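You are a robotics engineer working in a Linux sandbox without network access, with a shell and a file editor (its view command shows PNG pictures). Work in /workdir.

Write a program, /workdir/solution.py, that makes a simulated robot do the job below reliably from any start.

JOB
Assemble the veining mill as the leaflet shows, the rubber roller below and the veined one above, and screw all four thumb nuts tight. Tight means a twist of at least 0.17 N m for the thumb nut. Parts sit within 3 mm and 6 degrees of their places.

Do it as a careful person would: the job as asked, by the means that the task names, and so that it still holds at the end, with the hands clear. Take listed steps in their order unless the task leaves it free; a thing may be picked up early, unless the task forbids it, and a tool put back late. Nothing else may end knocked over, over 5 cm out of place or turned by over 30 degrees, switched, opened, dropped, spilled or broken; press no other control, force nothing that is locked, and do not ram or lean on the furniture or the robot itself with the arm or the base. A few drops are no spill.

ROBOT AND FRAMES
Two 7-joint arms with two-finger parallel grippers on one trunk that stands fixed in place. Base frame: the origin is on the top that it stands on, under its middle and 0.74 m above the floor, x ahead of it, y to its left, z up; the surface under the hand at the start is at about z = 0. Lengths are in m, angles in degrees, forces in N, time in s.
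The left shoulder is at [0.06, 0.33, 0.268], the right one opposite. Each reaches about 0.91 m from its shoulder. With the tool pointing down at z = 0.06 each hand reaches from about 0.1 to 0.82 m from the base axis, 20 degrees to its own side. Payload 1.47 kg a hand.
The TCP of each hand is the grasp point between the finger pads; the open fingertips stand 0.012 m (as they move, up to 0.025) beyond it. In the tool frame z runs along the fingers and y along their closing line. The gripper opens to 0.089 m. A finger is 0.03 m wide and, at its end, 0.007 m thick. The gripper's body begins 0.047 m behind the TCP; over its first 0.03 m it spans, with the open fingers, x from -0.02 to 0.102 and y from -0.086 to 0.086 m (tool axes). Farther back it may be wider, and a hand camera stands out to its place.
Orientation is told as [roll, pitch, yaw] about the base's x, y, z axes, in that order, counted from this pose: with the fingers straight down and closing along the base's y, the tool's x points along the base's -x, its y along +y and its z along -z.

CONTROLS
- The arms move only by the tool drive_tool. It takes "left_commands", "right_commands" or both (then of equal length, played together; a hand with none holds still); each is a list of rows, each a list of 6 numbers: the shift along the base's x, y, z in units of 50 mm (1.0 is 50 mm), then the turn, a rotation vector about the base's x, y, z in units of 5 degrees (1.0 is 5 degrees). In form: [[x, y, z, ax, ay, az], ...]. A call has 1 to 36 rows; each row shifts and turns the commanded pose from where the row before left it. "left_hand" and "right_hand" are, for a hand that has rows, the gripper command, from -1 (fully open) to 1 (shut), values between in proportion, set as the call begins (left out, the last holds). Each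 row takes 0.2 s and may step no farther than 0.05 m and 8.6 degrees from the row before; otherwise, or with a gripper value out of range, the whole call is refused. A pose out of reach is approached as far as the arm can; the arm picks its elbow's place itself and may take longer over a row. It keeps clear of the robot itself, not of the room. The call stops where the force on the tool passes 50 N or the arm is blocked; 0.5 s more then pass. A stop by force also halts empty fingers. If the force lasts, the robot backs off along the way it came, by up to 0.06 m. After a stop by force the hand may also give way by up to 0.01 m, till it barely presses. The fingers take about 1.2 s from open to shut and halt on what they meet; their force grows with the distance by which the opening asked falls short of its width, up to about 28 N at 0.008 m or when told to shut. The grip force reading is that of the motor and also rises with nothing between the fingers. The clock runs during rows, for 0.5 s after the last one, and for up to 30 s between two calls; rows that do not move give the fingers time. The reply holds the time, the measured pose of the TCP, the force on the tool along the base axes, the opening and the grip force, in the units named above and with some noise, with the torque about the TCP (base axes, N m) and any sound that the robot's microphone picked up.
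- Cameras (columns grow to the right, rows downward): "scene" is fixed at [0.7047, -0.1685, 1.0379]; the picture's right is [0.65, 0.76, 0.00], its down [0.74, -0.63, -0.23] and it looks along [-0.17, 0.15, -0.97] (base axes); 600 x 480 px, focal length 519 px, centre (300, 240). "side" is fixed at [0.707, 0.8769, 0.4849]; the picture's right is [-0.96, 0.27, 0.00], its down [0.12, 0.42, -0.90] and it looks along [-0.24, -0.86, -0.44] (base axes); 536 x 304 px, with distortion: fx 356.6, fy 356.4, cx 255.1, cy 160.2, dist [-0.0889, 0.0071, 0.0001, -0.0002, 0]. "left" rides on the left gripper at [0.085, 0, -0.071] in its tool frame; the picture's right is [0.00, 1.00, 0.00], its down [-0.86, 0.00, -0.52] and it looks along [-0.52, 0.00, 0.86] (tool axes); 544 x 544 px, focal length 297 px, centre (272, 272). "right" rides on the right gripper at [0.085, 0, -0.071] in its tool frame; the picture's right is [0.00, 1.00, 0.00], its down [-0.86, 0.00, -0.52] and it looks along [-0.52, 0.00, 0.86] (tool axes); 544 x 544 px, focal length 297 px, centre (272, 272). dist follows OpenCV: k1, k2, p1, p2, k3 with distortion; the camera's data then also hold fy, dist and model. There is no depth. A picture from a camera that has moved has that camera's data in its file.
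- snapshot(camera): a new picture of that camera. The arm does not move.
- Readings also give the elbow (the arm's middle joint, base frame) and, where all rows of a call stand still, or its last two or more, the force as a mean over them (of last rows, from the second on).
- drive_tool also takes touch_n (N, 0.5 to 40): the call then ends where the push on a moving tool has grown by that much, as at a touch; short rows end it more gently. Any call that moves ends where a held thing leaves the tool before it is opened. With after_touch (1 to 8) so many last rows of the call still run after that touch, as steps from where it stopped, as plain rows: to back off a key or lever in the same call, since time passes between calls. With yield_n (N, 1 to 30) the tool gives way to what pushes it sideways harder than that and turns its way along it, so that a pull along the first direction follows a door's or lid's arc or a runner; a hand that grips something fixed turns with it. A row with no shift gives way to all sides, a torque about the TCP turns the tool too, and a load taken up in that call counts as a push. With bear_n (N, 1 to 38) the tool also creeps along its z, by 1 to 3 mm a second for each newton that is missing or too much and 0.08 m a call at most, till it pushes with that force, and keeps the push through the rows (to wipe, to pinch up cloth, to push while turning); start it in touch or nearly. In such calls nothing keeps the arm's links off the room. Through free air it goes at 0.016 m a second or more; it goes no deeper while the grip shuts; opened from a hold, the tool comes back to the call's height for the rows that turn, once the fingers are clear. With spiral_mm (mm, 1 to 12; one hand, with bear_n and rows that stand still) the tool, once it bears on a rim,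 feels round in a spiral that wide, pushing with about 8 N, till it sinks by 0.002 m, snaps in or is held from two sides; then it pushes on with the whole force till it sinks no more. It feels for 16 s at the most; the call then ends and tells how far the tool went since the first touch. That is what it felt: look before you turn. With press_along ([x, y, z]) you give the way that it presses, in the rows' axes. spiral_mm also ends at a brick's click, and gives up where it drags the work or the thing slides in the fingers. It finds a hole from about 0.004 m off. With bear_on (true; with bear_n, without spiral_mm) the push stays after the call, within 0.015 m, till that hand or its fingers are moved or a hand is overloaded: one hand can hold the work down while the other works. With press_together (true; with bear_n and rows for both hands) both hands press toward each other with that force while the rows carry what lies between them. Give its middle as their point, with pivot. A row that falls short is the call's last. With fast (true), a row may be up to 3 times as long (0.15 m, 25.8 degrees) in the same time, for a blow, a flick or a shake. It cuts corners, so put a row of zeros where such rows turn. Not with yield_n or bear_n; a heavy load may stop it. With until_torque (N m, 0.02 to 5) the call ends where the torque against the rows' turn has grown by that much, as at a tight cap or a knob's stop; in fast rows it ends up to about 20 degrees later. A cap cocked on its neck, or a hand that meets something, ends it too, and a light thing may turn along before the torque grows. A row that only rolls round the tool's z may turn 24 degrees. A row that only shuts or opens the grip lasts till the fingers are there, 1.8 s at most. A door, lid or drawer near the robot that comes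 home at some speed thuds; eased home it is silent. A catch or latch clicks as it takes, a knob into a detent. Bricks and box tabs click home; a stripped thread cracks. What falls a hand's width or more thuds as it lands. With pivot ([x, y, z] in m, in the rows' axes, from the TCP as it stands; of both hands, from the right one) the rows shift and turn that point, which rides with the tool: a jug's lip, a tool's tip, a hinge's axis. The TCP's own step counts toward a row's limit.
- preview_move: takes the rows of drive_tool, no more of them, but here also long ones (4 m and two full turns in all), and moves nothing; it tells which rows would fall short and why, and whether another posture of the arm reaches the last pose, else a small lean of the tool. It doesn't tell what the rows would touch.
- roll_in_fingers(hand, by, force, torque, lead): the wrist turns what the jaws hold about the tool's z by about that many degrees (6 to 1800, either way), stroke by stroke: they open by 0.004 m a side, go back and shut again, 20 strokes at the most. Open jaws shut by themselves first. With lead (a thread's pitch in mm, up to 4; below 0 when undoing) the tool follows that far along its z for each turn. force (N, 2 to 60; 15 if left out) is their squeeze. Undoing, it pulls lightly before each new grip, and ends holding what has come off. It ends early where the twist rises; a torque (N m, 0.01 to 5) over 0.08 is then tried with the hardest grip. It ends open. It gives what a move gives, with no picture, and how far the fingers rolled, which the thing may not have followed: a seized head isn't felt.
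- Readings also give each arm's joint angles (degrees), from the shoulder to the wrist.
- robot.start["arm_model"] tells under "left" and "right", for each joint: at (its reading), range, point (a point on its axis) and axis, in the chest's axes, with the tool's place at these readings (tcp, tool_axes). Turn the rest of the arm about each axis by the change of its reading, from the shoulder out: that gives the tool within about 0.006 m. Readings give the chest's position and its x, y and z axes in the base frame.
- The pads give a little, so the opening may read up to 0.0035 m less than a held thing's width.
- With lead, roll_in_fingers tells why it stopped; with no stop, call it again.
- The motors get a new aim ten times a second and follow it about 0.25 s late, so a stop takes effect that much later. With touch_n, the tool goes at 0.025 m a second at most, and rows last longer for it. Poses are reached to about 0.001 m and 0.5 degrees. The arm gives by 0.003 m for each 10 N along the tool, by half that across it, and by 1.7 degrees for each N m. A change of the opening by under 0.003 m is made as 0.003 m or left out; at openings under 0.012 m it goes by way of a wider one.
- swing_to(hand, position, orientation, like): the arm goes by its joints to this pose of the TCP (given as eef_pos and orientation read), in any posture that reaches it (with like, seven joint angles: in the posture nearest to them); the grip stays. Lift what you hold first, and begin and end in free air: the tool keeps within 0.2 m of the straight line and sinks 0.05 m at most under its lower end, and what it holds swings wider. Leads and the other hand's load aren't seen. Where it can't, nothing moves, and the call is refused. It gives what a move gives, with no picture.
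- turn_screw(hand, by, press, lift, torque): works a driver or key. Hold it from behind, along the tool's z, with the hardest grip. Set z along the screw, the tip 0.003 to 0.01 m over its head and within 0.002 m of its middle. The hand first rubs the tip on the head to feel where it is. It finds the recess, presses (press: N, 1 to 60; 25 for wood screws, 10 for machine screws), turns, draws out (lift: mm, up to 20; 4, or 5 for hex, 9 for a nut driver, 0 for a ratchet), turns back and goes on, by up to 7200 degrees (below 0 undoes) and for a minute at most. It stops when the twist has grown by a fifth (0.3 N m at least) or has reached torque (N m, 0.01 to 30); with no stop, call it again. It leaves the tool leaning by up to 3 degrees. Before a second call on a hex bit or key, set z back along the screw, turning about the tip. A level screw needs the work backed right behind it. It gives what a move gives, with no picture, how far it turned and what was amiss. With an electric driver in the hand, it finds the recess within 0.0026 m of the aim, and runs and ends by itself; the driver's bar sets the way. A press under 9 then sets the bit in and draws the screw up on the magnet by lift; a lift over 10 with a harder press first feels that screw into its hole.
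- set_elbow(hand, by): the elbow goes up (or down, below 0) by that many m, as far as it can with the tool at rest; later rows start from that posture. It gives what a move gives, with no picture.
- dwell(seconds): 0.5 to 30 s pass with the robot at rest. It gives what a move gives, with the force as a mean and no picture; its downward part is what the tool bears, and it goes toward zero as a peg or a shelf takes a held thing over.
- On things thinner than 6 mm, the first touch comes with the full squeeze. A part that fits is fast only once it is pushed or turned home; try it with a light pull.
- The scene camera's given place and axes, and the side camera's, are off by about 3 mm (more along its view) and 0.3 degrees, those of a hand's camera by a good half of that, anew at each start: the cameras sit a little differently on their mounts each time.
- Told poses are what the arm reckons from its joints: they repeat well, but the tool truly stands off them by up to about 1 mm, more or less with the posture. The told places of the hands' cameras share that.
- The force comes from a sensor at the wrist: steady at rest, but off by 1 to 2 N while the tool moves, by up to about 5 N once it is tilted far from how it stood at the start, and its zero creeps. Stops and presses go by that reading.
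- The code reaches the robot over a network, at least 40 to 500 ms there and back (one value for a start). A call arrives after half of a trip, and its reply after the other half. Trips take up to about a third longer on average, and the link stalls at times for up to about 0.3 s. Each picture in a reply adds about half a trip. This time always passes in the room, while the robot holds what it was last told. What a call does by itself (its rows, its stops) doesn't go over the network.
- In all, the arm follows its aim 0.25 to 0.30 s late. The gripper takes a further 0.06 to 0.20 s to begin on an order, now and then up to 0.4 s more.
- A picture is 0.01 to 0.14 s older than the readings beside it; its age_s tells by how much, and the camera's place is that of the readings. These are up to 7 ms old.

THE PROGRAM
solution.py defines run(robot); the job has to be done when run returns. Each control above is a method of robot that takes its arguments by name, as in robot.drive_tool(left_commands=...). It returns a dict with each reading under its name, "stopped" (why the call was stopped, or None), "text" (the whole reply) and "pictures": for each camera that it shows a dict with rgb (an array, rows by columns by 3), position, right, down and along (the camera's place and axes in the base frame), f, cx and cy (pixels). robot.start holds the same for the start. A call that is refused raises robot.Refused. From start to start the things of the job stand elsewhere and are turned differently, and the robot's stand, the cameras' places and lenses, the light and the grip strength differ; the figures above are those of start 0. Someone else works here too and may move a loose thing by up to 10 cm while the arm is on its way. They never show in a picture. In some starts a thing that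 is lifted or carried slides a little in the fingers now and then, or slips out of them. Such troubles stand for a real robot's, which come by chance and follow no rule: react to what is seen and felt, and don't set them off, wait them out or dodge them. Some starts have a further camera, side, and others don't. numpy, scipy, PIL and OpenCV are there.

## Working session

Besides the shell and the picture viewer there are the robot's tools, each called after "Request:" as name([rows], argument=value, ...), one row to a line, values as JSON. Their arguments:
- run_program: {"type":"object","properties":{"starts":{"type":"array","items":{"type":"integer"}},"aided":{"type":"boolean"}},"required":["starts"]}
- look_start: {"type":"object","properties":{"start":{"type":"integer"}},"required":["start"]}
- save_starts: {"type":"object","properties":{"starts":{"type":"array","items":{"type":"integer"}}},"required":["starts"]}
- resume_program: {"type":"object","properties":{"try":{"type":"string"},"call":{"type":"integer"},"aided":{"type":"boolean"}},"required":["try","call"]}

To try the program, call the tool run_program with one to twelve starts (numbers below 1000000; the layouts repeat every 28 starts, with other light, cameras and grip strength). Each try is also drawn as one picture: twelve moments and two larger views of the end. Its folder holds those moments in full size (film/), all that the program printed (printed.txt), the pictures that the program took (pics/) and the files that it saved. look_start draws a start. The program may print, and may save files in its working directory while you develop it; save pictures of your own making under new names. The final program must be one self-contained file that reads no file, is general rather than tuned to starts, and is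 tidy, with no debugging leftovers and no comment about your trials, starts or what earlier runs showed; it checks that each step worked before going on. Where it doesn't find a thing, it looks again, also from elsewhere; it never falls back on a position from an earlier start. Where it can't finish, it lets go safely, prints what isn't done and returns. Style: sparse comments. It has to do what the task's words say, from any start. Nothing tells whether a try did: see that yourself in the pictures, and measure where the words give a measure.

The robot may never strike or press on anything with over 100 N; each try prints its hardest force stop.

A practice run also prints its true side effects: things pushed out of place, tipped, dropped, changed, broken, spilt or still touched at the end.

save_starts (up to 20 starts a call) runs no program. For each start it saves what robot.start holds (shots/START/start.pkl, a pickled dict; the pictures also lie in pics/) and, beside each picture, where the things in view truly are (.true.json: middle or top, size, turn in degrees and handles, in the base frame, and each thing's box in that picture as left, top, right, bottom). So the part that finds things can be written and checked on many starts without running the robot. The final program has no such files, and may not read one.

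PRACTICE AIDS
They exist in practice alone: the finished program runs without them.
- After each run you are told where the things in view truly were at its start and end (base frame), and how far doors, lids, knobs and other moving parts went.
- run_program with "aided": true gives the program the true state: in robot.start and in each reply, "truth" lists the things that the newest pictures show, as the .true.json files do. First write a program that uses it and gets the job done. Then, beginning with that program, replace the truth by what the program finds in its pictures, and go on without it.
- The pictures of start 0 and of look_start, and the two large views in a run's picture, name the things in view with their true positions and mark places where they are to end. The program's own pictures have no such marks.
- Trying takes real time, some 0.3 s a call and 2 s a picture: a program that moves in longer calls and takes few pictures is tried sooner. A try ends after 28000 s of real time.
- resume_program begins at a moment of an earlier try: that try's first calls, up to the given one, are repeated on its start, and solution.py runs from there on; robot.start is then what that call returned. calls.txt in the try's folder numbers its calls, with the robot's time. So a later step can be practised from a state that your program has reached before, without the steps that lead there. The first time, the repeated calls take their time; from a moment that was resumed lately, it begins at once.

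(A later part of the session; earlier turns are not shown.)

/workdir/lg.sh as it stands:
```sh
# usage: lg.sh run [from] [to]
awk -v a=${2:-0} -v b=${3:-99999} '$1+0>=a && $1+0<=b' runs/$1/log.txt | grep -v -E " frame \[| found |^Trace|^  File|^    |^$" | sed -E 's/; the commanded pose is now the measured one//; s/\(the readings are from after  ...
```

```bash
cd /workdir; W=190 sh lg.sh 050_start195 262 345 | grep -v -E "down |lag|frame" | head -40; echo; grep -n -E "=====|inspect|shove|detour" runs/050_start197/log.txt | cut -c1-120 | sed -n 1,70p
```

```text
 269 564.4 inspect bottom bearing [0.5424 0.4511 0.0121] 90 0.52 
 269 564.4 plan bottom bearing True ('left',8.6,0.04,[546.6,149.1,50,-180,-0,13.5],[-0,-0,41,-180,0,-90],[424.7,-37.7,97.9,-180,-0,-0]) 
 274 581.4 hover [ 0.0004 -0.0002 -0. ] 0.4 0.47 <o011>
 276 587.1 gripped 0.0239 28.5 [-0.2,-0,0.1,0,0,-0.1] [0.6 0.3 0.4] 
 276 587.1 legs [[548.1,-131.3,96,-180,-0,-0],[424.6,-131.2,96,-180,-0,-0],[424.7,-37.7,205,-180,-0,-0]] 
 284 603.3 in hand [0,0,-0] [-0.01 0.17 -0.81] 0.46 <o012>
 291 616.1 seated [0.1,-0.5,1.3,-0,0.1,0] 0.32 <o013>
 291 616.1 ===== bottom bearing [58. 0. 14.] 
 291 616.1 plan bottom bearing False ('left',6.2,0.052,[545.6,459.4,36.7,-179.7,19.9,70],[-24.6,0,21.9,180,-70,-0],[477.1,319.4,38.1,-180,-58,69.9]) 
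 296 624.6 hover [-0. 0.0003 0. ] 0.4 0.33 <o014>
 298 630.4 gripped 0.0359 27.2 [0,0.3,-0.4,0.1,-0.2,0] [0.6 0.4 0.1] 
 298 630.4 legs [[477.1,319.4,77.7,-180,-58,69.9]] 
 303 638.9 in hand [0,0,-0] [0.02 0.24 0. ] 0.46 <o015>
 304 642.8 stand True [-0.2,0.1,-0.3,0.1,0.1,-0.1] [0.5 0.2 0.4] 
 317 668.1 inspect bottom bearing [0.4838 0.3389 0.0222] 0 0.54 
 317 668.1 plan bottom bearing True ('left',8.8,0.04,[483.8,338.9,50,180,-0,-19.6],[-0,-0,41,-180,0,-90],[424.7,78.3,97.9,-180,-0,-0]) 
 319 680.5 STOP straightened left [118.9,14.5,-123.9,126.7,13.5,62.3,77.8] 
 323 687.6 hover [ 0.0003 -0.0003 0. ] 0.0 0.54 <o016>
 325 693.3 gripped 0.0239 28.1 [1.1,1,-0.4,-0.1,-0.2,0.2] [ 0.5 0.4 -0.1] 
 325 693.3 legs [[548.2,171.7,82,-180,-0,-0],[424.7,171.8,82,-180,-0,-0],[424.7,78.3,205,-180,-0,-0]] 
 333 709.1 in hand [0,0,-0] [-0. 0.15 -0.1 ] 0.47 <o017>
 340 721.6 seated [-0.3,-0.4,2.1,-0.1,0,0.1] 0.22 <o018>

21:  81   97.0 ===== feed plate [  0. -44.  14.] 
32: 103  169.1 ===== feed plate [ 0. 44. 14.] 
45: 129  212.9 ===== bottom bearing [-58.   0.  14.] 
46: 140  228.1 inspect bottom bearing [0.619  0.3339 0.022 ] 0 0.45 
47: 153  254.1 inspect bottom bearing [0.278  0.2659 0.0199] 23 0.49 
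59: 187  320.2 ===== bottom bearing [58.  0. 14.] 
66: 213  368.8 inspect bottom bearing [0.4056 0.2199 0.0222] 0 0.4 
78: 245  423.7 ===== rubber roller [ 0.  0. 40.] 
89: 267  464.8 ===== middle bearing [-58.   0.  40.] 
90: 279  480.4 inspect middle bearing [0.2751 0.3389 0.0254] 20 0.49 
101: 301  527.8 ===== middle bearing [58.  0. 40.] 
108: 327  581.0 inspect middle bearing [0.4066 0.26   0.0296] 0 0.49 
119: 348  621.0 ===== veined roller [ 0.  0. 82.] 
130: 370  661.5 ===== top bearing [-58.   0.  82.] 
131: 382  677.2 inspect top bearing [0.3461 0.4334 0.0158] 20 0.46 
142: 404  723.5 ===== top bearing [58.  0. 82.] 
154: 427  759.5 ===== spring pad [-58.   0.  98.] 
165: 450  796.9 ===== spring pad [58.  0. 98.] 
176: 471  830.5 ===== yoke bar [-58.   0. 110.] 
177: 482  845.2 inspect yoke bar [0.2982 0.437  0.012 ] 12 0.43 
184: 508  889.6 inspect yoke bar [0.5258 0.1803 0.0133] 3 0.57 
195: 530  932.0 ===== yoke bar [ 58.   0. 110.] 
206: 551  966.5 ===== thumb nut [-58. -26. 119.] 
207: 562  980.5 inspect thumb nut [0.6342 0.0986 0.0163] 2 0.61 
208: 573  997.2 inspect thumb nut [0.6447 0.0375 0.0093] 22 0.63 
209: 584 1014.9 inspect thumb nut [0.4556 0.4441 0.012 ] 89 0.49 
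210: 595 1031.8 inspect thumb nut [0.5117 0.4427 0.0117] 90 0.51 
236: 663 1255.7 ===== thumb nut [-58.  26. 119.] 
262: 731 1487.1 ===== thumb nut [ 58. -26. 119.] 
269: 757 1534.8 inspect thumb nut [0.4641 0.3563 0.0162] 3 0.64 
294: 821 1749.5 ===== thumb nut [ 58.  26. 119.] 
301: 847 1791.1 inspect thumb nut [0.5047 0.3558 0.0163] 2 0.62 
```

```bash
cd /workdir; python final.py; grep -n "#" solution.py | grep -v "# -----" | cut -c1-160; grep -n -E "print|open\(|pickle|import" solution.py; md5sum solution.py; cp solution.py bak/final_051.py
```

```text
long [] lines 1858 log []
471:GENTLE = 0.02  # m a row; a part that slips out at this pace is not thrown
472:ELBOW_BACK = -0.11  # a wall stands behind the robot
473:LEFTMOST = {"left": 3, "right": 90}  # turned further, the left shoulder's housing meets the leaflet
1336:ACROSS = 0.52  # how far an arm works to the side of its shoulder
1582:            # One picture cannot tell a slight slide from a slight offset across it.
2:import collections
3:import contextlib
4:import functools
5:import itertools
7:import cv2
8:import numpy as np
9:from scipy import ndimage
10:from scipy.spatial import ConvexHull
11:from scipy.spatial.transform import Rotation
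1857:            print("Stopped:", error)
1858:    print("Not done: " + "; ".join(job.undone()) if job.undone() else "The mill is assembled and its four thumb nuts are tight.")
637d3e3fbe3199ee1eacafe7816eb5b6  solution.py
```

Request:
run_program(starts=[198,199,200,201,202,203,204,205,206,207,208,209])

```text
start 198: the program ran to its end; ended at 1740 s after 753 calls; force stops 0; side effects: none; picture: runs/051_start198/film.png
truly, at the start (base frame, m): feed plate middle [0.348, -0.243, 0.036], turned 167.0 degrees; bottom bearing middle [0.508, 0.289, 0.022], turned -68.0 degrees; middle bearing middle [0.429, 0.209, 0.03], turned -109.0 degrees; top bearing middle [0.431, 0.16, 0.02], turned -119.0 degrees; spring pad middle [0.626, 0.248, 0.015], turned -42.0 degrees; yoke bar middle [0.336, 0.182, 0.014], turned 5.0 degrees; feed plate middle [0.611, 0.063, 0.036], turned -133.0 degrees; bottom bearing middle [0.584, 0.296, 0.022], turned 111.0 degrees; middle bearing middle [0.404, 0.267, 0.03], turned -173.0 degrees; top bearing middle [0.298, 0.389, 0.02], turned -117.0 degrees; spring pad middle [0.515, 0.42, 0.015], turned -92.0 degrees; yoke bar middle [0.6, 0.41, 0.014], turned -86.0 degrees; rubber roller middle [0.579, -0.164, 0.029], turned 119.0 degrees; veined roller middle [0.46, -0.321, 0.029], turned -92.0 degrees; thumb nut middle [0.324, 0.269, 0.017], turned -152.0 degrees; thumb nut middle [0.356, 0.444, 0.012], turned -179.0 degrees
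truly, at the end (base frame, m): feed plate middle [0.38, 0.02, 0.05], turned -90.0 degrees; bottom bearing middle [0.425, 0.078, 0.036], turned -90.0 degrees; middle bearing middle [0.425, 0.078, 0.07], turned -90.0 degrees; top bearing middle [0.425, 0.078, 0.102], turned -90.0 degrees; spring pad middle [0.424, -0.038, 0.112], turned 9.0 degrees; yoke bar middle [0.424, -0.038, 0.123], turned 90.0 degrees; feed plate middle [0.468, 0.02, 0.05], turned -90.0 degrees; bottom bearing middle [0.424, -0.038, 0.036], turned 90.0 degrees; middle bearing middle [0.425, -0.038, 0.07], turned -90.0 degrees; top bearing middle [0.424, -0.038, 0.102], turned -90.0 degrees; spring pad middle [0.425, 0.078, 0.112], turned -146.0 degrees; yoke bar middle [0.424, 0.078, 0.123], turned -90.0 degrees; rubber roller middle [0.425, 0.02, 0.049], turned -90.0 degrees; veined roller middle [0.425, 0.033, 0.091], turned 90.0 degrees; thumb nut middle [0.45, -0.038, 0.135], turned 127.0 degrees; thumb nut middle [0.399, 0.078, 0.135], turned 23.0 degrees
The mill is assembled and its four thumb nuts are tight.

start 199: the program ran to its end; ended at 1721 s after 716 calls; force stops 0; side effects: none; picture: runs/051_start199/film.png
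truly, at the start (base frame, m): feed plate middle [0.411, -0.114, 0.036], turned -24.0 degrees; bottom bearing middle [0.606, 0.391, 0.022], turned -27.0 degrees; middle bearing middle [0.524, 0.15, 0.03], turned -138.0 degrees; top bearing middle [0.634, 0.203, 0.02], turned -27.0 degrees; spring pad middle [0.497, 0.32, 0.015], turned 43.0 degrees; yoke bar middle [0.305, 0.296, 0.014], turned -73.0 degrees; feed plate middle [0.536, 0.392, 0.036], turned -49.0 degrees; bottom bearing middle [0.412, 0.388, 0.022], turned 36.0 degrees; middle bearing middle [0.537, 0.052, 0.03], turned -1.0 degrees; top bearing middle [0.399, 0.161, 0.02], turned -54.0 degrees; spring pad middle [0.445, 0.445, 0.008], turned 12.0 degrees; yoke bar middle [0.322, 0.403, 0.014], turned -30.0 degrees; rubber roller middle [0.594, -0.243, 0.029], turned 67.0 degrees; veined roller middle [0.428, -0.261, 0.033], turned 136.0 degrees; thumb nut middle [0.331, 0.174, 0.017], turned 51.0 degrees; thumb nut middle [0.451, 0.331, 0.017], turned -121.0 degrees
truly, at the end (base frame, m): feed plate middle [0.469, 0.02, 0.05], turned 90.0 degrees; bottom bearing middle [0.425, 0.078, 0.036], turned -90.0 degrees; middle bearing middle [0.425, 0.078, 0.07], turned -90.0 degrees; top bearing middle [0.424, -0.038, 0.102], turned -90.0 degrees; spring pad middle [0.424, -0.038, 0.112], turned -21.0 degrees; yoke bar middle [0.425, -0.039, 0.123], turned -90.0 degrees; feed plate middle [0.381, 0.02, 0.05], turned -90.0 degrees; bottom bearing middle [0.425, -0.038, 0.036], turned -90.0 degrees; middle bearing middle [0.425, -0.038, 0.07], turned -90.0 degrees; top bearing middle [0.425, 0.078, 0.102], turned -90.0 degrees; spring pad middle [0.424, 0.078, 0.112], turned 20.0 degrees; yoke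 bar middle [0.425, 0.078, 0.123], turned -90.0 degrees; rubber roller middle [0.424, 0.02, 0.049], turned 90.0 degrees; veined roller middle [0.425, 0.033, 0.091], turned 90.0 degrees; thumb nut middle [0.399, 0.078, 0.135], turned -56.0 degrees; thumb nut middle [0.399, -0.038, 0.135], turned 162.0 degrees
The mill is assembled and its four thumb nuts are tight.

start 200: the program ran to its end; ended at 1857 s after 787 calls; force stops 0; side effects: none; picture: runs/051_start200/film.png
truly, at the start (base frame, m): feed plate middle [0.566, 0.196, 0.036], turned -76.0 degrees; bottom bearing middle [0.516, 0.323, 0.022], turned 93.0 degrees; middle bearing middle [0.639, 0.289, 0.026], turned -103.0 degrees; top bearing middle [0.431, 0.236, 0.02], turned -92.0 degrees; spring pad middle [0.625, 0.166, 0.015], turned 99.0 degrees; yoke bar middle [0.317, 0.265, 0.014], turned -73.0 degrees; feed plate middle [0.599, -0.103, 0.036], turned -155.0 degrees; bottom bearing middle [0.35, 0.385, 0.022], turned 137.0 degrees; middle bearing middle [0.326, 0.198, 0.03], turned 117.0 degrees; top bearing middle [0.536, 0.444, 0.015], turned -88.0 degrees; spring pad middle [0.269, 0.379, 0.008], turned 165.0 degrees; yoke bar middle [0.398, 0.424, 0.014], turned 4.0 degrees; rubber roller middle [0.592, -0.304, 0.029], turned -67.0 degrees; veined roller middle [0.453, -0.166, 0.033], turned 90.0 degrees; thumb nut middle [0.356, 0.327, 0.017], turned 83.0 degrees; thumb nut middle [0.627, 0.392, 0.017], turned 106.0 degrees
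truly, at the end (base frame, m): feed plate middle [0.381, 0.02, 0.05], turned -90.0 degrees; bottom bearing middle [0.425, 0.078, 0.036], turned 90.0 degrees; middle bearing middle [0.425, -0.038, 0.07], turned -90.0 degrees; top bearing middle [0.425, -0.038, 0.102], turned -90.0 degrees; spring pad middle [0.425, -0.038, 0.112], turned 38.0 degrees; yoke bar middle [0.425, 0.078, 0.123], turned -90.0 degrees; feed plate middle [0.469, 0.02, 0.05], turned 90.0 degrees; bottom bearing middle [0.425, -0.038, 0.036], turned 90.0 degrees; middle bearing middle [0.425, 0.078, 0.07], turned 90.0 degrees; top bearing middle [0.425, 0.078, 0.102], turned -90.0 degrees; spring pad middle [0.424, 0.078, 0.112], turned 91.0 degrees; yoke bar middle [0.425, -0.038, 0.123], turned 90.0 degrees; rubber roller middle [0.425, 0.02, 0.049], turned -90.0 degrees; veined roller middle [0.424, 0.033, 0.091], turned 90.0 degrees; thumb nut middle [0.399, -0.038, 0.135], turned -15.0 degrees; thumb nut middle [0.451, -0.038, 0.135], turned -8.0 degrees
The mill is assembled and its four thumb nuts are tight.

start 201: the program ran to its end; ended at 2012 s after 777 calls; force stops 0; side effects: none; picture: runs/051_start201/film.png
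truly, at the start (base frame, m): feed plate middle [0.561, -0.141, 0.036], turned -82.0 degrees; bottom bearing middle [0.624, 0.237, 0.022], turned 145.0 degrees; middle bearing middle [0.523, 0.045, 0.03], turned 176.0 degrees; top bearing middle [0.641, 0.324, 0.019], turned 47.0 degrees; spring pad middle [0.328, 0.025, 0.015], turned 159.0 degrees; yoke bar middle [0.422, 0.241, 0.014], turned 126.0 degrees; feed plate middle [0.439, -0.121, 0.036], turned -44.0 degrees; bottom bearing middle [0.632, 0.051, 0.022], turned 53.0 degrees; middle bearing middle [0.35, 0.29, 0.03], turned 153.0 degrees; top bearing middle [0.391, 0.16, 0.02], turned 14.0 degrees; spring pad middle [0.364, 0.439, 0.01], turned 11.0 degrees; yoke bar middle [0.627, 0.401, 0.014], turned -26.0 degrees; rubber roller middle [0.337, -0.161, 0.029], turned -83.0 degrees; veined roller middle [0.525, -0.25, 0.033], turned 19.0 degrees; thumb nut middle [0.496, 0.428, 0.017], turned -2.0 degrees; thumb nut middle [0.36, 0.363, 0.017], turned 167.0 degrees
truly, at the end (base frame, m): feed plate middle [0.381, 0.02, 0.05], turned -90.0 degrees; bottom bearing middle [0.425, 0.078, 0.036], turned 89.0 degrees; middle bearing middle [0.425, -0.038, 0.07], turned 90.0 degrees; top bearing middle [0.425, 0.078, 0.102], turned 90.0 degrees; spring pad middle [0.424, -0.038, 0.112], turned -14.0 degrees; yoke bar middle [0.424, -0.038, 0.123], turned 90.0 degrees; feed plate middle [0.469, 0.02, 0.05], turned 90.0 degrees; bottom bearing middle [0.425, -0.038, 0.036], turned 90.0 degrees; middle bearing middle [0.425, 0.078, 0.07], turned -90.0 degrees; top bearing middle [0.425, -0.038, 0.102], turned -90.0 degrees; spring pad middle [0.425, 0.078, 0.112], turned -89.0 degrees; yoke bar middle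 [0.425, 0.078, 0.123], turned -90.0 degrees; rubber roller middle [0.425, 0.02, 0.049], turned 90.0 degrees; veined roller middle [0.425, 0.032, 0.091], turned 90.0 degrees; thumb nut middle [0.451, -0.038, 0.135], turned -117.0 degrees; thumb nut middle [0.399, -0.038, 0.135], turned 19.0 degrees
The mill is assembled and its four thumb nuts are tight.

start 202: the program ran to its end; ended at 1963 s after 838 calls; force stops 0; side effects: none; picture: runs/051_start202/film.png
truly, at the start (base frame, m): feed plate middle [0.571, -0.125, 0.036], turned 130.0 degrees; bottom bearing middle [0.569, 0.14, 0.022], turned 84.0 degrees; middle bearing middle [0.61, 0.419, 0.03], turned -38.0 degrees; top bearing middle [0.442, 0.173, 0.02], turned 14.0 degrees; spring pad middle [0.515, 0.395, 0.015], turned 88.0 degrees; yoke bar middle [0.343, 0.261, 0.014], turned 57.0 degrees; feed plate middle [0.403, -0.137, 0.036], turned -111.0 degrees; bottom bearing middle [0.527, 0.231, 0.022], turned 63.0 degrees; middle bearing middle [0.292, 0.412, 0.03], turned -137.0 degrees; top bearing middle [0.35, 0.176, 0.02], turned -51.0 degrees; spring pad middle [0.396, 0.42, 0.015], turned 160.0 degrees; yoke bar middle [0.375, 0.338, 0.014], turned -70.0 degrees; rubber roller middle [0.597, -0.289, 0.029], turned -41.0 degrees; veined roller middle [0.388, -0.261, 0.033], turned 7.0 degrees; thumb nut middle [0.62, 0.127, 0.017], turned 127.0 degrees; thumb nut middle [0.463, 0.416, 0.017], turned 55.0 degrees
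truly, at the end (base frame, m): feed plate middle [0.468, 0.02, 0.05], turned 90.0 degrees; bottom bearing middle [0.425, 0.078, 0.036], turned 90.0 degrees; middle bearing middle [0.425, 0.078, 0.07], turned -90.0 degrees; top bearing middle [0.425, 0.078, 0.102], turned -90.0 degrees; spring pad middle [0.424, 0.078, 0.112], turned 45.0 degrees; yoke bar middle [0.424, -0.038, 0.123], turned 90.0 degrees; feed plate middle [0.381, 0.02, 0.05], turned -90.0 degrees; bottom bearing middle [0.424, -0.038, 0.036], turned 90.0 degrees; middle bearing middle [0.424, -0.038, 0.07], turned -90.0 degrees; top bearing middle [0.424, -0.038, 0.102], turned 90.0 degrees; spring pad middle [0.424, -0.038, 0.112], turned 165.0 degrees; yoke bar middle [0.425, 0.078, 0.123], turned -90.0 degrees; rubber roller middle [0.424, 0.019, 0.049], turned -90.0 degrees; veined roller middle [0.425, 0.033, 0.091], turned 90.0 degrees; thumb nut middle [0.451, 0.078, 0.135], turned 8.0 degrees; thumb nut middle [0.399, 0.078, 0.135], turned -76.0 degrees
The mill is assembled and its four thumb nuts are tight.

start 203: the program ran to its end; ended at 2091 s after 886 calls; force stops 0; side effects: none; picture: runs/051_start203/film.png
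truly, at the start (base frame, m): feed plate middle [0.626, -0.023, 0.036], turned 104.0 degrees; bottom bearing middle [0.59, -0.123, 0.022], turned -52.0 degrees; middle bearing middle [0.535, -0.021, 0.03], turned 117.0 degrees; top bearing middle [0.579, 0.265, 0.02], turned -17.0 degrees; spring pad middle [0.31, 0.023, 0.015], turned -18.0 degrees; yoke bar middle [0.448, 0.376, 0.014], turned 178.0 degrees; feed plate middle [0.6, 0.063, 0.036], turned 167.0 degrees; bottom bearing middle [0.336, 0.239, 0.022], turned -53.0 degrees; middle bearing middle [0.547, 0.13, 0.03], turned -9.0 degrees; top bearing middle [0.486, 0.379, 0.02], turned -179.0 degrees; spring pad middle [0.632, 0.326, 0.015], turned 47.0 degrees; yoke bar middle [0.386, 0.441, 0.009], turned 37.0 degrees; rubber roller middle [0.486, -0.324, 0.029], turned -87.0 degrees; veined roller middle [0.415, -0.234, 0.043], turned 90.0 degrees; thumb nut middle [0.517, 0.187, 0.017], turned -138.0 degrees; thumb nut middle [0.448, 0.187, 0.017], turned -58.0 degrees
truly, at the end (base frame, m): feed plate middle [0.381, 0.02, 0.05], turned 90.0 degrees; bottom bearing middle [0.425, 0.078, 0.036], turned -90.0 degrees; middle bearing middle [0.424, -0.038, 0.07], turned 90.0 degrees; top bearing middle [0.424, -0.038, 0.102], turned -90.0 degrees; spring pad middle [0.425, 0.078, 0.112], turned -9.0 degrees; yoke bar middle [0.424, -0.038, 0.123], turned -90.0 degrees; feed plate middle [0.469, 0.019, 0.05], turned -90.0 degrees; bottom bearing middle [0.424, -0.038, 0.036], turned -91.0 degrees; middle bearing middle [0.425, 0.078, 0.07], turned -90.0 degrees; top bearing middle [0.425, 0.078, 0.102], turned -90.0 degrees; spring pad middle [0.424, -0.038, 0.112], turned 2.0 degrees; yoke bar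 middle [0.425, 0.078, 0.123], turned -90.0 degrees; rubber roller middle [0.424, 0.02, 0.049], turned 90.0 degrees; veined roller middle [0.424, 0.032, 0.091], turned 90.0 degrees; thumb nut middle [0.451, 0.078, 0.135], turned 112.0 degrees; thumb nut middle [0.398, -0.038, 0.135], turned 178.0 degrees
The mill is assembled and its four thumb nuts are tight.

start 204: the program ran to its end; ended at 1792 s after 753 calls; force stops 0; side effects: none; picture: runs/051_start204/film.png
truly, at the start (base frame, m): feed plate middle [0.401, -0.15, 0.036], turned 1.0 degrees; bottom bearing middle [0.446, 0.297, 0.022], turned 98.0 degrees; middle bearing middle [0.536, 0.378, 0.03], turned -75.0 degrees; top bearing middle [0.354, 0.183, 0.02], turned -34.0 degrees; spring pad middle [0.536, 0.05, 0.015], turned -141.0 degrees; yoke bar middle [0.607, 0.404, 0.014], turned 33.0 degrees; feed plate middle [0.364, 0.266, 0.036], turned 90.0 degrees; bottom bearing middle [0.546, 0.231, 0.022], turned 117.0 degrees; middle bearing middle [0.632, 0.318, 0.03], turned -64.0 degrees; top bearing middle [0.294, 0.37, 0.02], turned -22.0 degrees; spring pad middle [0.451, 0.377, 0.015], turned 166.0 degrees; yoke bar middle [0.389, 0.352, 0.014], turned 80.0 degrees; rubber roller middle [0.595, -0.2, 0.029], turned 103.0 degrees; veined roller middle [0.473, -0.305, 0.033], turned 63.0 degrees; thumb nut middle [0.409, 0.428, 0.017], turned 134.0 degrees; thumb nut middle [0.314, 0.423, 0.017], turned 5.0 degrees
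truly, at the end (base frame, m): feed plate middle [0.468, 0.02, 0.05], turned 90.0 degrees; bottom bearing middle [0.425, -0.038, 0.036], turned 90.0 degrees; middle bearing middle [0.425, 0.078, 0.07], turned -90.0 degrees; top bearing middle [0.424, -0.038, 0.102], turned -90.0 degrees; spring pad middle [0.424, -0.038, 0.112], turned -160.0 degrees; yoke bar middle [0.424, -0.038, 0.123], turned -90.0 degrees; feed plate middle [0.381, 0.02, 0.05], turned 90.0 degrees; bottom bearing middle [0.425, 0.078, 0.036], turned 90.0 degrees; middle bearing middle [0.425, -0.038, 0.07], turned -90.0 degrees; top bearing middle [0.424, 0.078, 0.102], turned -90.0 degrees; spring pad middle [0.424, 0.078, 0.112], turned 136.0 degrees; yoke bar middle [0.425, 0.078, 0.123], turned 90.0 degrees; rubber roller middle [0.425, 0.021, 0.049], turned 90.0 degrees; veined roller middle [0.425, 0.033, 0.091], turned 90.0 degrees; thumb nut middle [0.398, -0.038, 0.135], turned 11.0 degrees; thumb nut middle [0.451, 0.078, 0.135], turned -122.0 degrees
The mill is assembled and its four thumb nuts are tight.

start 205: the program ran to its end; ended at 2157 s after 966 calls; force stops 0; side effects: none; picture: runs/051_start205/film.png
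truly, at the start (base frame, m): feed plate middle [0.603, 0.037, 0.036], turned -101.0 degrees; bottom bearing middle [0.439, 0.237, 0.022], turned -143.0 degrees; middle bearing middle [0.396, 0.427, 0.03], turned 36.0 degrees; top bearing middle [0.532, 0.017, 0.02], turned -172.0 degrees; spring pad middle [0.322, 0.067, 0.015], turned -110.0 degrees; yoke bar middle [0.352, 0.323, 0.014], turned -136.0 degrees; feed plate middle [0.596, -0.162, 0.036], turned -14.0 degrees; bottom bearing middle [0.527, -0.054, 0.022], turned -174.0 degrees; middle bearing middle [0.448, 0.376, 0.03], turned 9.0 degrees; top bearing middle [0.451, 0.322, 0.02], turned -141.0 degrees; spring pad middle [0.537, 0.171, 0.015], turned -63.0 degrees; yoke bar middle [0.598, 0.178, 0.014], turned 157.0 degrees; rubber roller middle [0.566, -0.322, 0.029], turned -129.0 degrees; veined roller middle [0.415, -0.234, 0.043], turned 90.0 degrees; thumb nut middle [0.597, 0.313, 0.017], turned -152.0 degrees; thumb nut middle [0.297, 0.383, 0.017], turned -170.0 degrees
truly, at the end (base frame, m): feed plate middle [0.382, 0.02, 0.05], turned -90.0 degrees; bottom bearing middle [0.425, 0.077, 0.036], turned -90.0 degrees; middle bearing middle [0.425, 0.078, 0.07], turned -90.0 degrees; top bearing middle [0.425, 0.078, 0.102], turned -90.0 degrees; spring pad middle [0.425, -0.038, 0.112], turned -61.0 degrees; yoke bar middle [0.425, 0.077, 0.123], turned -90.0 degrees; feed plate middle [0.469, 0.02, 0.05], turned 90.0 degrees; bottom bearing middle [0.425, -0.038, 0.036], turned 90.0 degrees; middle bearing middle [0.425, -0.038, 0.07], turned -90.0 degrees; top bearing middle [0.425, -0.038, 0.102], turned 90.0 degrees; spring pad middle [0.425, 0.078, 0.112], turned -83.0 degrees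; yoke bar middle [0.425, -0.038, 0.123], turned 90.0 degrees; rubber roller middle [0.425, 0.019, 0.049], turned -90.0 degrees; veined roller middle [0.426, 0.032, 0.091], turned 90.0 degrees; thumb nut middle [0.451, -0.038, 0.135], turned 144.0 degrees; thumb nut middle [0.399, -0.038, 0.135], turned 38.0 degrees
The mill is assembled and its four thumb nuts are tight.

start 206: the program ran to its end; ended at 1934 s after 723 calls; force stops 0; side effects: none; picture: runs/051_start206/film.png
truly, at the start (base frame, m): feed plate middle [0.613, -0.138, 0.036], turned -109.0 degrees; bottom bearing middle [0.521, 0.191, 0.022], turned -143.0 degrees; middle bearing middle [0.316, 0.046, 0.03], turned 3.0 degrees; top bearing middle [0.583, 0.317, 0.02], turned 180.0 degrees; spring pad middle [0.452, 0.186, 0.015], turned -163.0 degrees; yoke bar middle [0.386, 0.174, 0.014], turned 147.0 degrees; feed plate middle [0.575, 0.075, 0.036], turned 90.0 degrees; bottom bearing middle [0.632, -0.018, 0.022], turned -2.0 degrees; middle bearing middle [0.608, 0.418, 0.03], turned 133.0 degrees; top bearing middle [0.274, 0.362, 0.017], turned 26.0 degrees; spring pad middle [0.63, 0.356, 0.015], turned -126.0 degrees; yoke bar middle [0.544, 0.414, 0.014], turned 42.0 degrees; rubber roller middle [0.572, -0.255, 0.029], turned -147.0 degrees; veined roller middle [0.415, -0.234, 0.043], turned 90.0 degrees; thumb nut middle [0.196, 0.448, 0.008], turned -3.0 degrees; thumb nut middle [0.534, 0.348, 0.017], turned -135.0 degrees
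truly, at the end (base frame, m): feed plate middle [0.468, 0.02, 0.05], turned -90.0 degrees; bottom bearing middle [0.424, -0.038, 0.036], turned -90.0 degrees; middle bearing middle [0.425, 0.079, 0.07], turned 90.0 degrees; top bearing middle [0.424, -0.038, 0.102], turned 89.0 degrees; spring pad middle [0.424, 0.078, 0.112], turned -179.0 degrees; yoke bar middle [0.424, 0.078, 0.123], turned 90.0 degrees; feed plate middle [0.38, 0.02, 0.05], turned 90.0 degrees; bottom bearing middle [0.425, 0.078, 0.036], turned -90.0 degrees; middle bearing middle [0.424, -0.038, 0.07], turned 90.0 degrees; top bearing middle [0.425, 0.079, 0.102], turned -90.0 degrees; spring pad middle [0.424, -0.038, 0.112], turned -81.0 degrees; yoke bar middle [0.424, -0.039, 0.123], turned -90.0 degrees; rubber roller middle [0.424, 0.021, 0.049], turned -90.0 degrees; veined roller middle [0.425, 0.033, 0.091], turned 90.0 degrees; thumb nut middle [0.45, -0.038, 0.135], turned -129.0 degrees; thumb nut middle [0.399, 0.078, 0.135], turned 106.0 degrees
The mill is assembled and its four thumb nuts are tight.

start 207: the program ran to its end; ended at 2129 s after 839 calls; force stops 0; side effects: none; picture: runs/051_start207/film.png
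truly, at the start (base frame, m): feed plate middle [0.55, -0.047, 0.036], turned 90.0 degrees; bottom bearing middle [0.633, 0.377, 0.022], turned -50.0 degrees; middle bearing middle [0.595, -0.144, 0.03], turned 22.0 degrees; top bearing middle [0.465, 0.242, 0.02], turned 110.0 degrees; spring pad middle [0.314, 0.094, 0.015], turned 131.0 degrees; yoke bar middle [0.506, 0.437, 0.011], turned 100.0 degrees; feed plate middle [0.61, 0.103, 0.036], turned 53.0 degrees; bottom bearing middle [0.34, 0.168, 0.022], turned -107.0 degrees; middle bearing middle [0.394, 0.243, 0.03], turned -65.0 degrees; top bearing middle [0.439, 0.36, 0.02], turned 172.0 degrees; spring pad middle [0.49, 0.159, 0.015], turned 132.0 degrees; yoke bar middle [0.284, 0.408, 0.013], turned 44.0 degrees; rubber roller middle [0.566, -0.267, 0.029], turned -169.0 degrees; veined roller middle [0.382, -0.28, 0.033], turned 56.0 degrees; thumb nut middle [0.525, 0.299, 0.017], turned -175.0 degrees; thumb nut middle [0.407, 0.182, 0.017], turned 22.0 degrees
truly, at the end (base frame, m): feed plate middle [0.469, 0.019, 0.05], turned -90.0 degrees; bottom bearing middle [0.425, -0.039, 0.036], turned -90.0 degrees; middle bearing middle [0.425, 0.078, 0.07], turned -90.0 degrees; top bearing middle [0.424, -0.038, 0.102], turned 90.0 degrees; spring pad middle [0.424, -0.038, 0.112], turned 79.0 degrees; yoke bar middle [0.424, -0.039, 0.123], turned 90.0 degrees; feed plate middle [0.38, 0.02, 0.05], turned 90.0 degrees; bottom bearing middle [0.425, 0.078, 0.036], turned -90.0 degrees; middle bearing middle [0.425, -0.038, 0.07], turned -90.0 degrees; top bearing middle [0.424, 0.078, 0.102], turned 90.0 degrees; spring pad middle [0.424, 0.078, 0.112], turned 122.0 degrees; yoke bar middle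 [0.424, 0.077, 0.123], turned 90.0 degrees; rubber roller middle [0.424, 0.02, 0.049], turned -90.0 degrees; veined roller middle [0.425, 0.032, 0.091], turned 90.0 degrees; thumb nut middle [0.398, -0.038, 0.135], turned 40.0 degrees; thumb nut middle [0.399, 0.078, 0.135], turned -113.0 degrees
The mill is assembled and its four thumb nuts are tight.

start 208: the program ran to its end; ended at 1683 s after 720 calls; force stops 0; side effects: none; picture: runs/051_start208/film.png
truly, at the start (base frame, m): feed plate middle [0.549, -0.02, 0.036], turned -166.0 degrees; bottom bearing middle [0.568, 0.275, 0.022], turned -160.0 degrees; middle bearing middle [0.433, 0.371, 0.03], turned 1.0 degrees; top bearing middle [0.55, 0.153, 0.02], turned 24.0 degrees; spring pad middle [0.623, 0.259, 0.015], turned -139.0 degrees; yoke bar middle [0.461, 0.155, 0.014], turned 167.0 degrees; feed plate middle [0.622, 0.12, 0.036], turned -109.0 degrees; bottom bearing middle [0.504, 0.227, 0.022], turned -50.0 degrees; middle bearing middle [0.342, 0.187, 0.03], turned 138.0 degrees; top bearing middle [0.284, 0.28, 0.017], turned -106.0 degrees; spring pad middle [0.629, 0.211, 0.015], turned 51.0 degrees; yoke bar middle [0.299, 0.373, 0.014], turned 162.0 degrees; rubber roller middle [0.582, -0.13, 0.029], turned 160.0 degrees; veined roller middle [0.415, -0.234, 0.043], turned 90.0 degrees; thumb nut middle [0.404, 0.439, 0.011], turned -73.0 degrees; thumb nut middle [0.423, 0.271, 0.017], turned -124.0 degrees
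truly, at the end (base frame, m): feed plate middle [0.469, 0.02, 0.05], turned -90.0 degrees; bottom bearing middle [0.425, 0.078, 0.036], turned 90.0 degrees; middle bearing middle [0.425, -0.038, 0.07], turned 90.0 degrees; top bearing middle [0.425, -0.038, 0.102], turned 90.0 degrees; spring pad middle [0.425, 0.078, 0.112], turned -160.0 degrees; yoke bar middle [0.424, -0.038, 0.123], turned 89.0 degrees; feed plate middle [0.381, 0.02, 0.05], turned -90.0 degrees; bottom bearing middle [0.425, -0.038, 0.036], turned -90.0 degrees; middle bearing middle [0.425, 0.078, 0.07], turned -90.0 degrees; top bearing middle [0.425, 0.078, 0.102], turned -90.0 degrees; spring pad middle [0.425, -0.038, 0.112], turned 0.0 degrees; yoke bar middle [0.424, 0.078, 0.123], turned 90.0 degrees; rubber roller middle [0.425, 0.02, 0.049], turned 90.0 degrees; veined roller middle [0.425, 0.033, 0.091], turned 90.0 degrees; thumb nut middle [0.399, 0.078, 0.135], turned 157.0 degrees; thumb nut middle [0.399, -0.038, 0.135], turned -129.0 degrees
The mill is assembled and its four thumb nuts are tight.

start 209: the program ran to its end; ended at 1714 s after 713 calls; force stops 0; side effects: none; picture: runs/051_start209/film.png
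truly, at the start (base frame, m): feed plate middle [0.611, -0.155, 0.036], turned -111.0 degrees; bottom bearing middle [0.635, 0.405, 0.022], turned -173.0 degrees; middle bearing middle [0.351, -0.125, 0.03], turned -111.0 degrees; top bearing middle [0.293, 0.311, 0.02], turned 56.0 degrees; spring pad middle [0.31, 0.146, 0.015], turned -17.0 degrees; yoke bar middle [0.534, 0.318, 0.014], turned 119.0 degrees; feed plate middle [0.446, 0.155, 0.036], turned 12.0 degrees; bottom bearing middle [0.462, 0.34, 0.022], turned -110.0 degrees; middle bearing middle [0.408, 0.278, 0.03], turned -65.0 degrees; top bearing middle [0.538, 0.093, 0.02], turned -64.0 degrees; spring pad middle [0.542, 0.171, 0.015], turned -62.0 degrees; yoke bar middle [0.311, 0.387, 0.014], turned -96.0 degrees; rubber roller middle [0.496, -0.32, 0.029], turned 96.0 degrees; veined roller middle [0.362, -0.281, 0.033], turned -158.0 degrees; thumb nut middle [0.48, 0.424, 0.017], turned -90.0 degrees; thumb nut middle [0.622, 0.264, 0.017], turned -74.0 degrees
truly, at the end (base frame, m): feed plate middle [0.38, 0.02, 0.05], turned -90.0 degrees; bottom bearing middle [0.425, -0.038, 0.036], turned 90.0 degrees; middle bearing middle [0.425, 0.078, 0.07], turned -90.0 degrees; top bearing middle [0.424, -0.038, 0.102], turned 90.0 degrees; spring pad middle [0.424, 0.078, 0.112], turned -25.0 degrees; yoke bar middle [0.424, 0.077, 0.123], turned 90.0 degrees; feed plate middle [0.468, 0.02, 0.05], turned -90.0 degrees; bottom bearing middle [0.425, 0.078, 0.036], turned -90.0 degrees; middle bearing middle [0.425, -0.038, 0.07], turned -90.0 degrees; top bearing middle [0.424, 0.078, 0.102], turned -90.0 degrees; spring pad middle [0.424, -0.038, 0.112], turned -45.0 degrees; yoke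 bar middle [0.424, -0.039, 0.123], turned -90.0 degrees; rubber roller middle [0.425, 0.021, 0.049], turned 90.0 degrees; veined roller middle [0.424, 0.033, 0.091], turned 90.0 degrees; thumb nut middle [0.399, -0.038, 0.135], turned 131.0 degrees; thumb nut middle [0.451, -0.038, 0.135], turned -148.0 degrees
The mill is assembled and its four thumb nuts are tight.
```

```bash
cd /workdir && md5sum solution.py bak/final_051.py && wc -l solution.py && ls -d runs/051* && for d in runs/051*; do echo "$d: $(wc -l < $d/calls.txt) calls; $(tail -n 2 $d/printed.txt | tr '\n' ' ')"; done; ls runs/051_start205; grep -nE "open\(|pickle|truth|imwrite|np\.load|np\.save" solution.py | head
```

```text
637d3e3fbe3199ee1eacafe7816eb5b6  solution.py
637d3e3fbe3199ee1eacafe7816eb5b6  bak/final_051.py
1858 solution.py
runs/051_start198
runs/051_start199
runs/051_start200
runs/051_start201
runs/051_start202
runs/051_start203
runs/051_start204
runs/051_start205
runs/051_start206
runs/051_start207
runs/051_start208
runs/051_start209
runs/051_start198: 753 calls; The mill is assembled and its four thumb nuts are tight. 
runs/051_start199: 716 calls; The mill is assembled and its four thumb nuts are tight. 
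runs/051_start200: 787 calls; The mill is assembled and its four thumb nuts are tight. 
runs/051_start201: 777 calls; The mill is assembled and its four thumb nuts are tight. 
runs/051_start202: 838 calls; The mill is assembled and its four thumb nuts are tight. 
runs/051_start203: 886 calls; The mill is assembled and its four thumb nuts are tight. 
runs/051_start204: 753 calls; The mill is assembled and its four thumb nuts are tight. 
runs/051_start205: 966 calls; The mill is assembled and its four thumb nuts are tight. 
runs/051_start206: 723 calls; The mill is assembled and its four thumb nuts are tight. 
runs/051_start207: 839 calls; The mill is assembled and its four thumb nuts are tight. 
runs/051_start208: 720 calls; The mill is assembled and its four thumb nuts are tight. 
runs/051_start209: 713 calls; The mill is assembled and its four thumb nuts are tight. 
calls.txt
film
film.png
pics
printed.txt
solution.py
```

View /workdir/runs/051_start205/film.png

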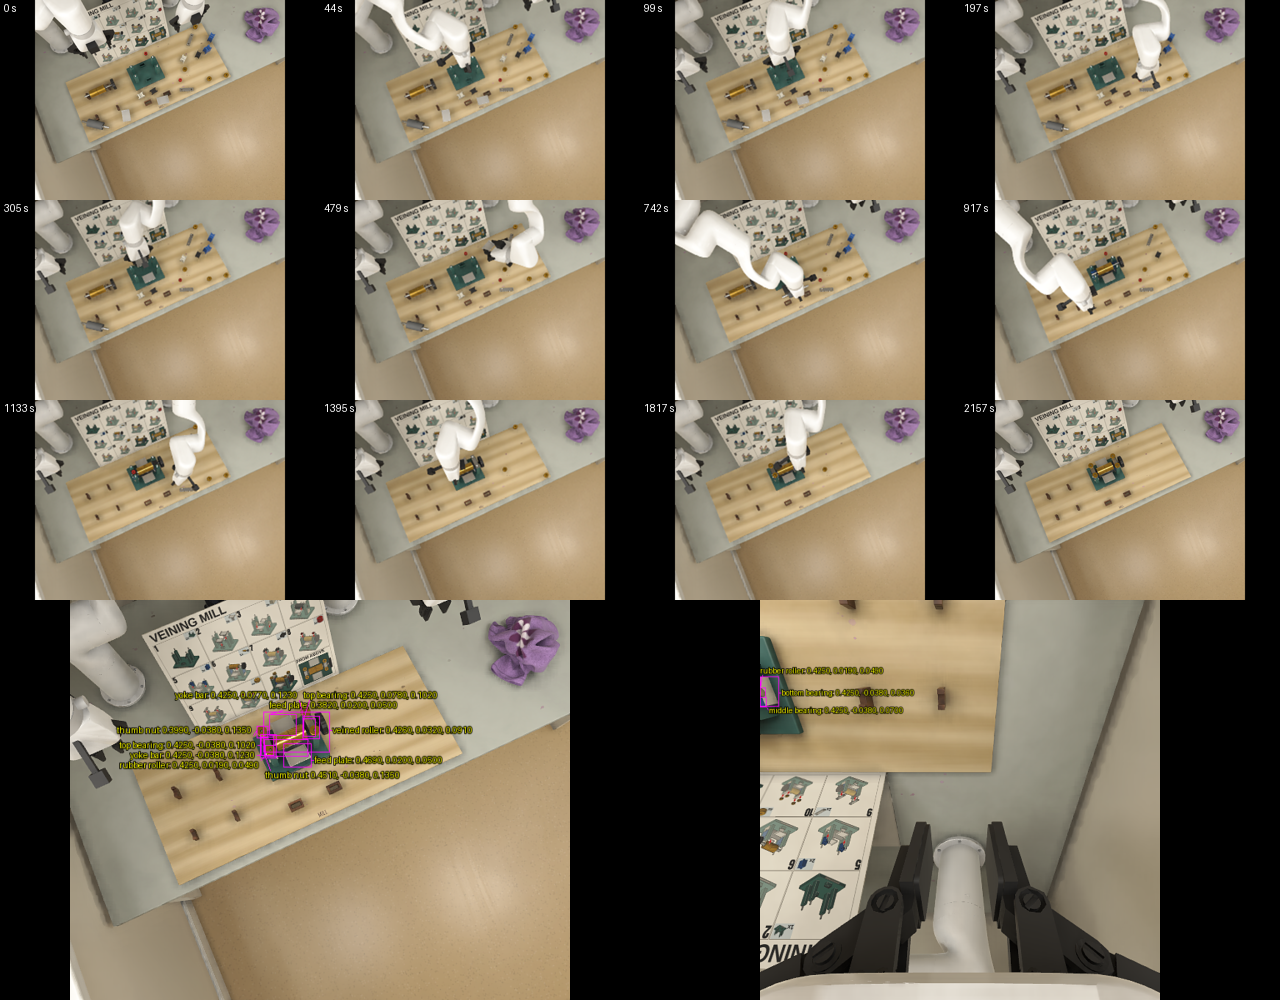

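```bash
cd /workdir && head -n 8 runs/051_start205/calls.txt && for d in runs/051*; do echo "$d: thud=$(grep -ci thud $d/calls.txt) left=$(grep -ciE 'slip|left the|leaves' $d/calls.txt)"; done; ls runs/051_start205/film
```

```text
1 3.6 s swing_to
2 7.4 s swing_to
3 7.5 s snapshot
4 16.4 s swing_to
5 17.3 s drive_tool
6 18.4 s dwell
7 18.6 s snapshot
8 20.3 s swing_to
runs/051_start198: thud=0 left=0
runs/051_start199: thud=0 left=0
runs/051_start200: thud=0 left=0
runs/051_start201: thud=0 left=0
runs/051_start202: thud=0 left=0
runs/051_start203: thud=0 left=0
runs/051_start204: thud=0 left=0
runs/051_start205: thud=0 left=0
runs/051_start206: thud=0 left=0
runs/051_start207: thud=0 left=0
runs/051_start208: thud=0 left=0
runs/051_start209: thud=0 left=0
00_0s.png
01_44s.png
02_99s.png
03_197s.png
04_305s.png
05_479s.png
06_742s.png
07_917s.png
08_1133s.png
09_1395s.png
10_1817s.png
11_2157s.png
```

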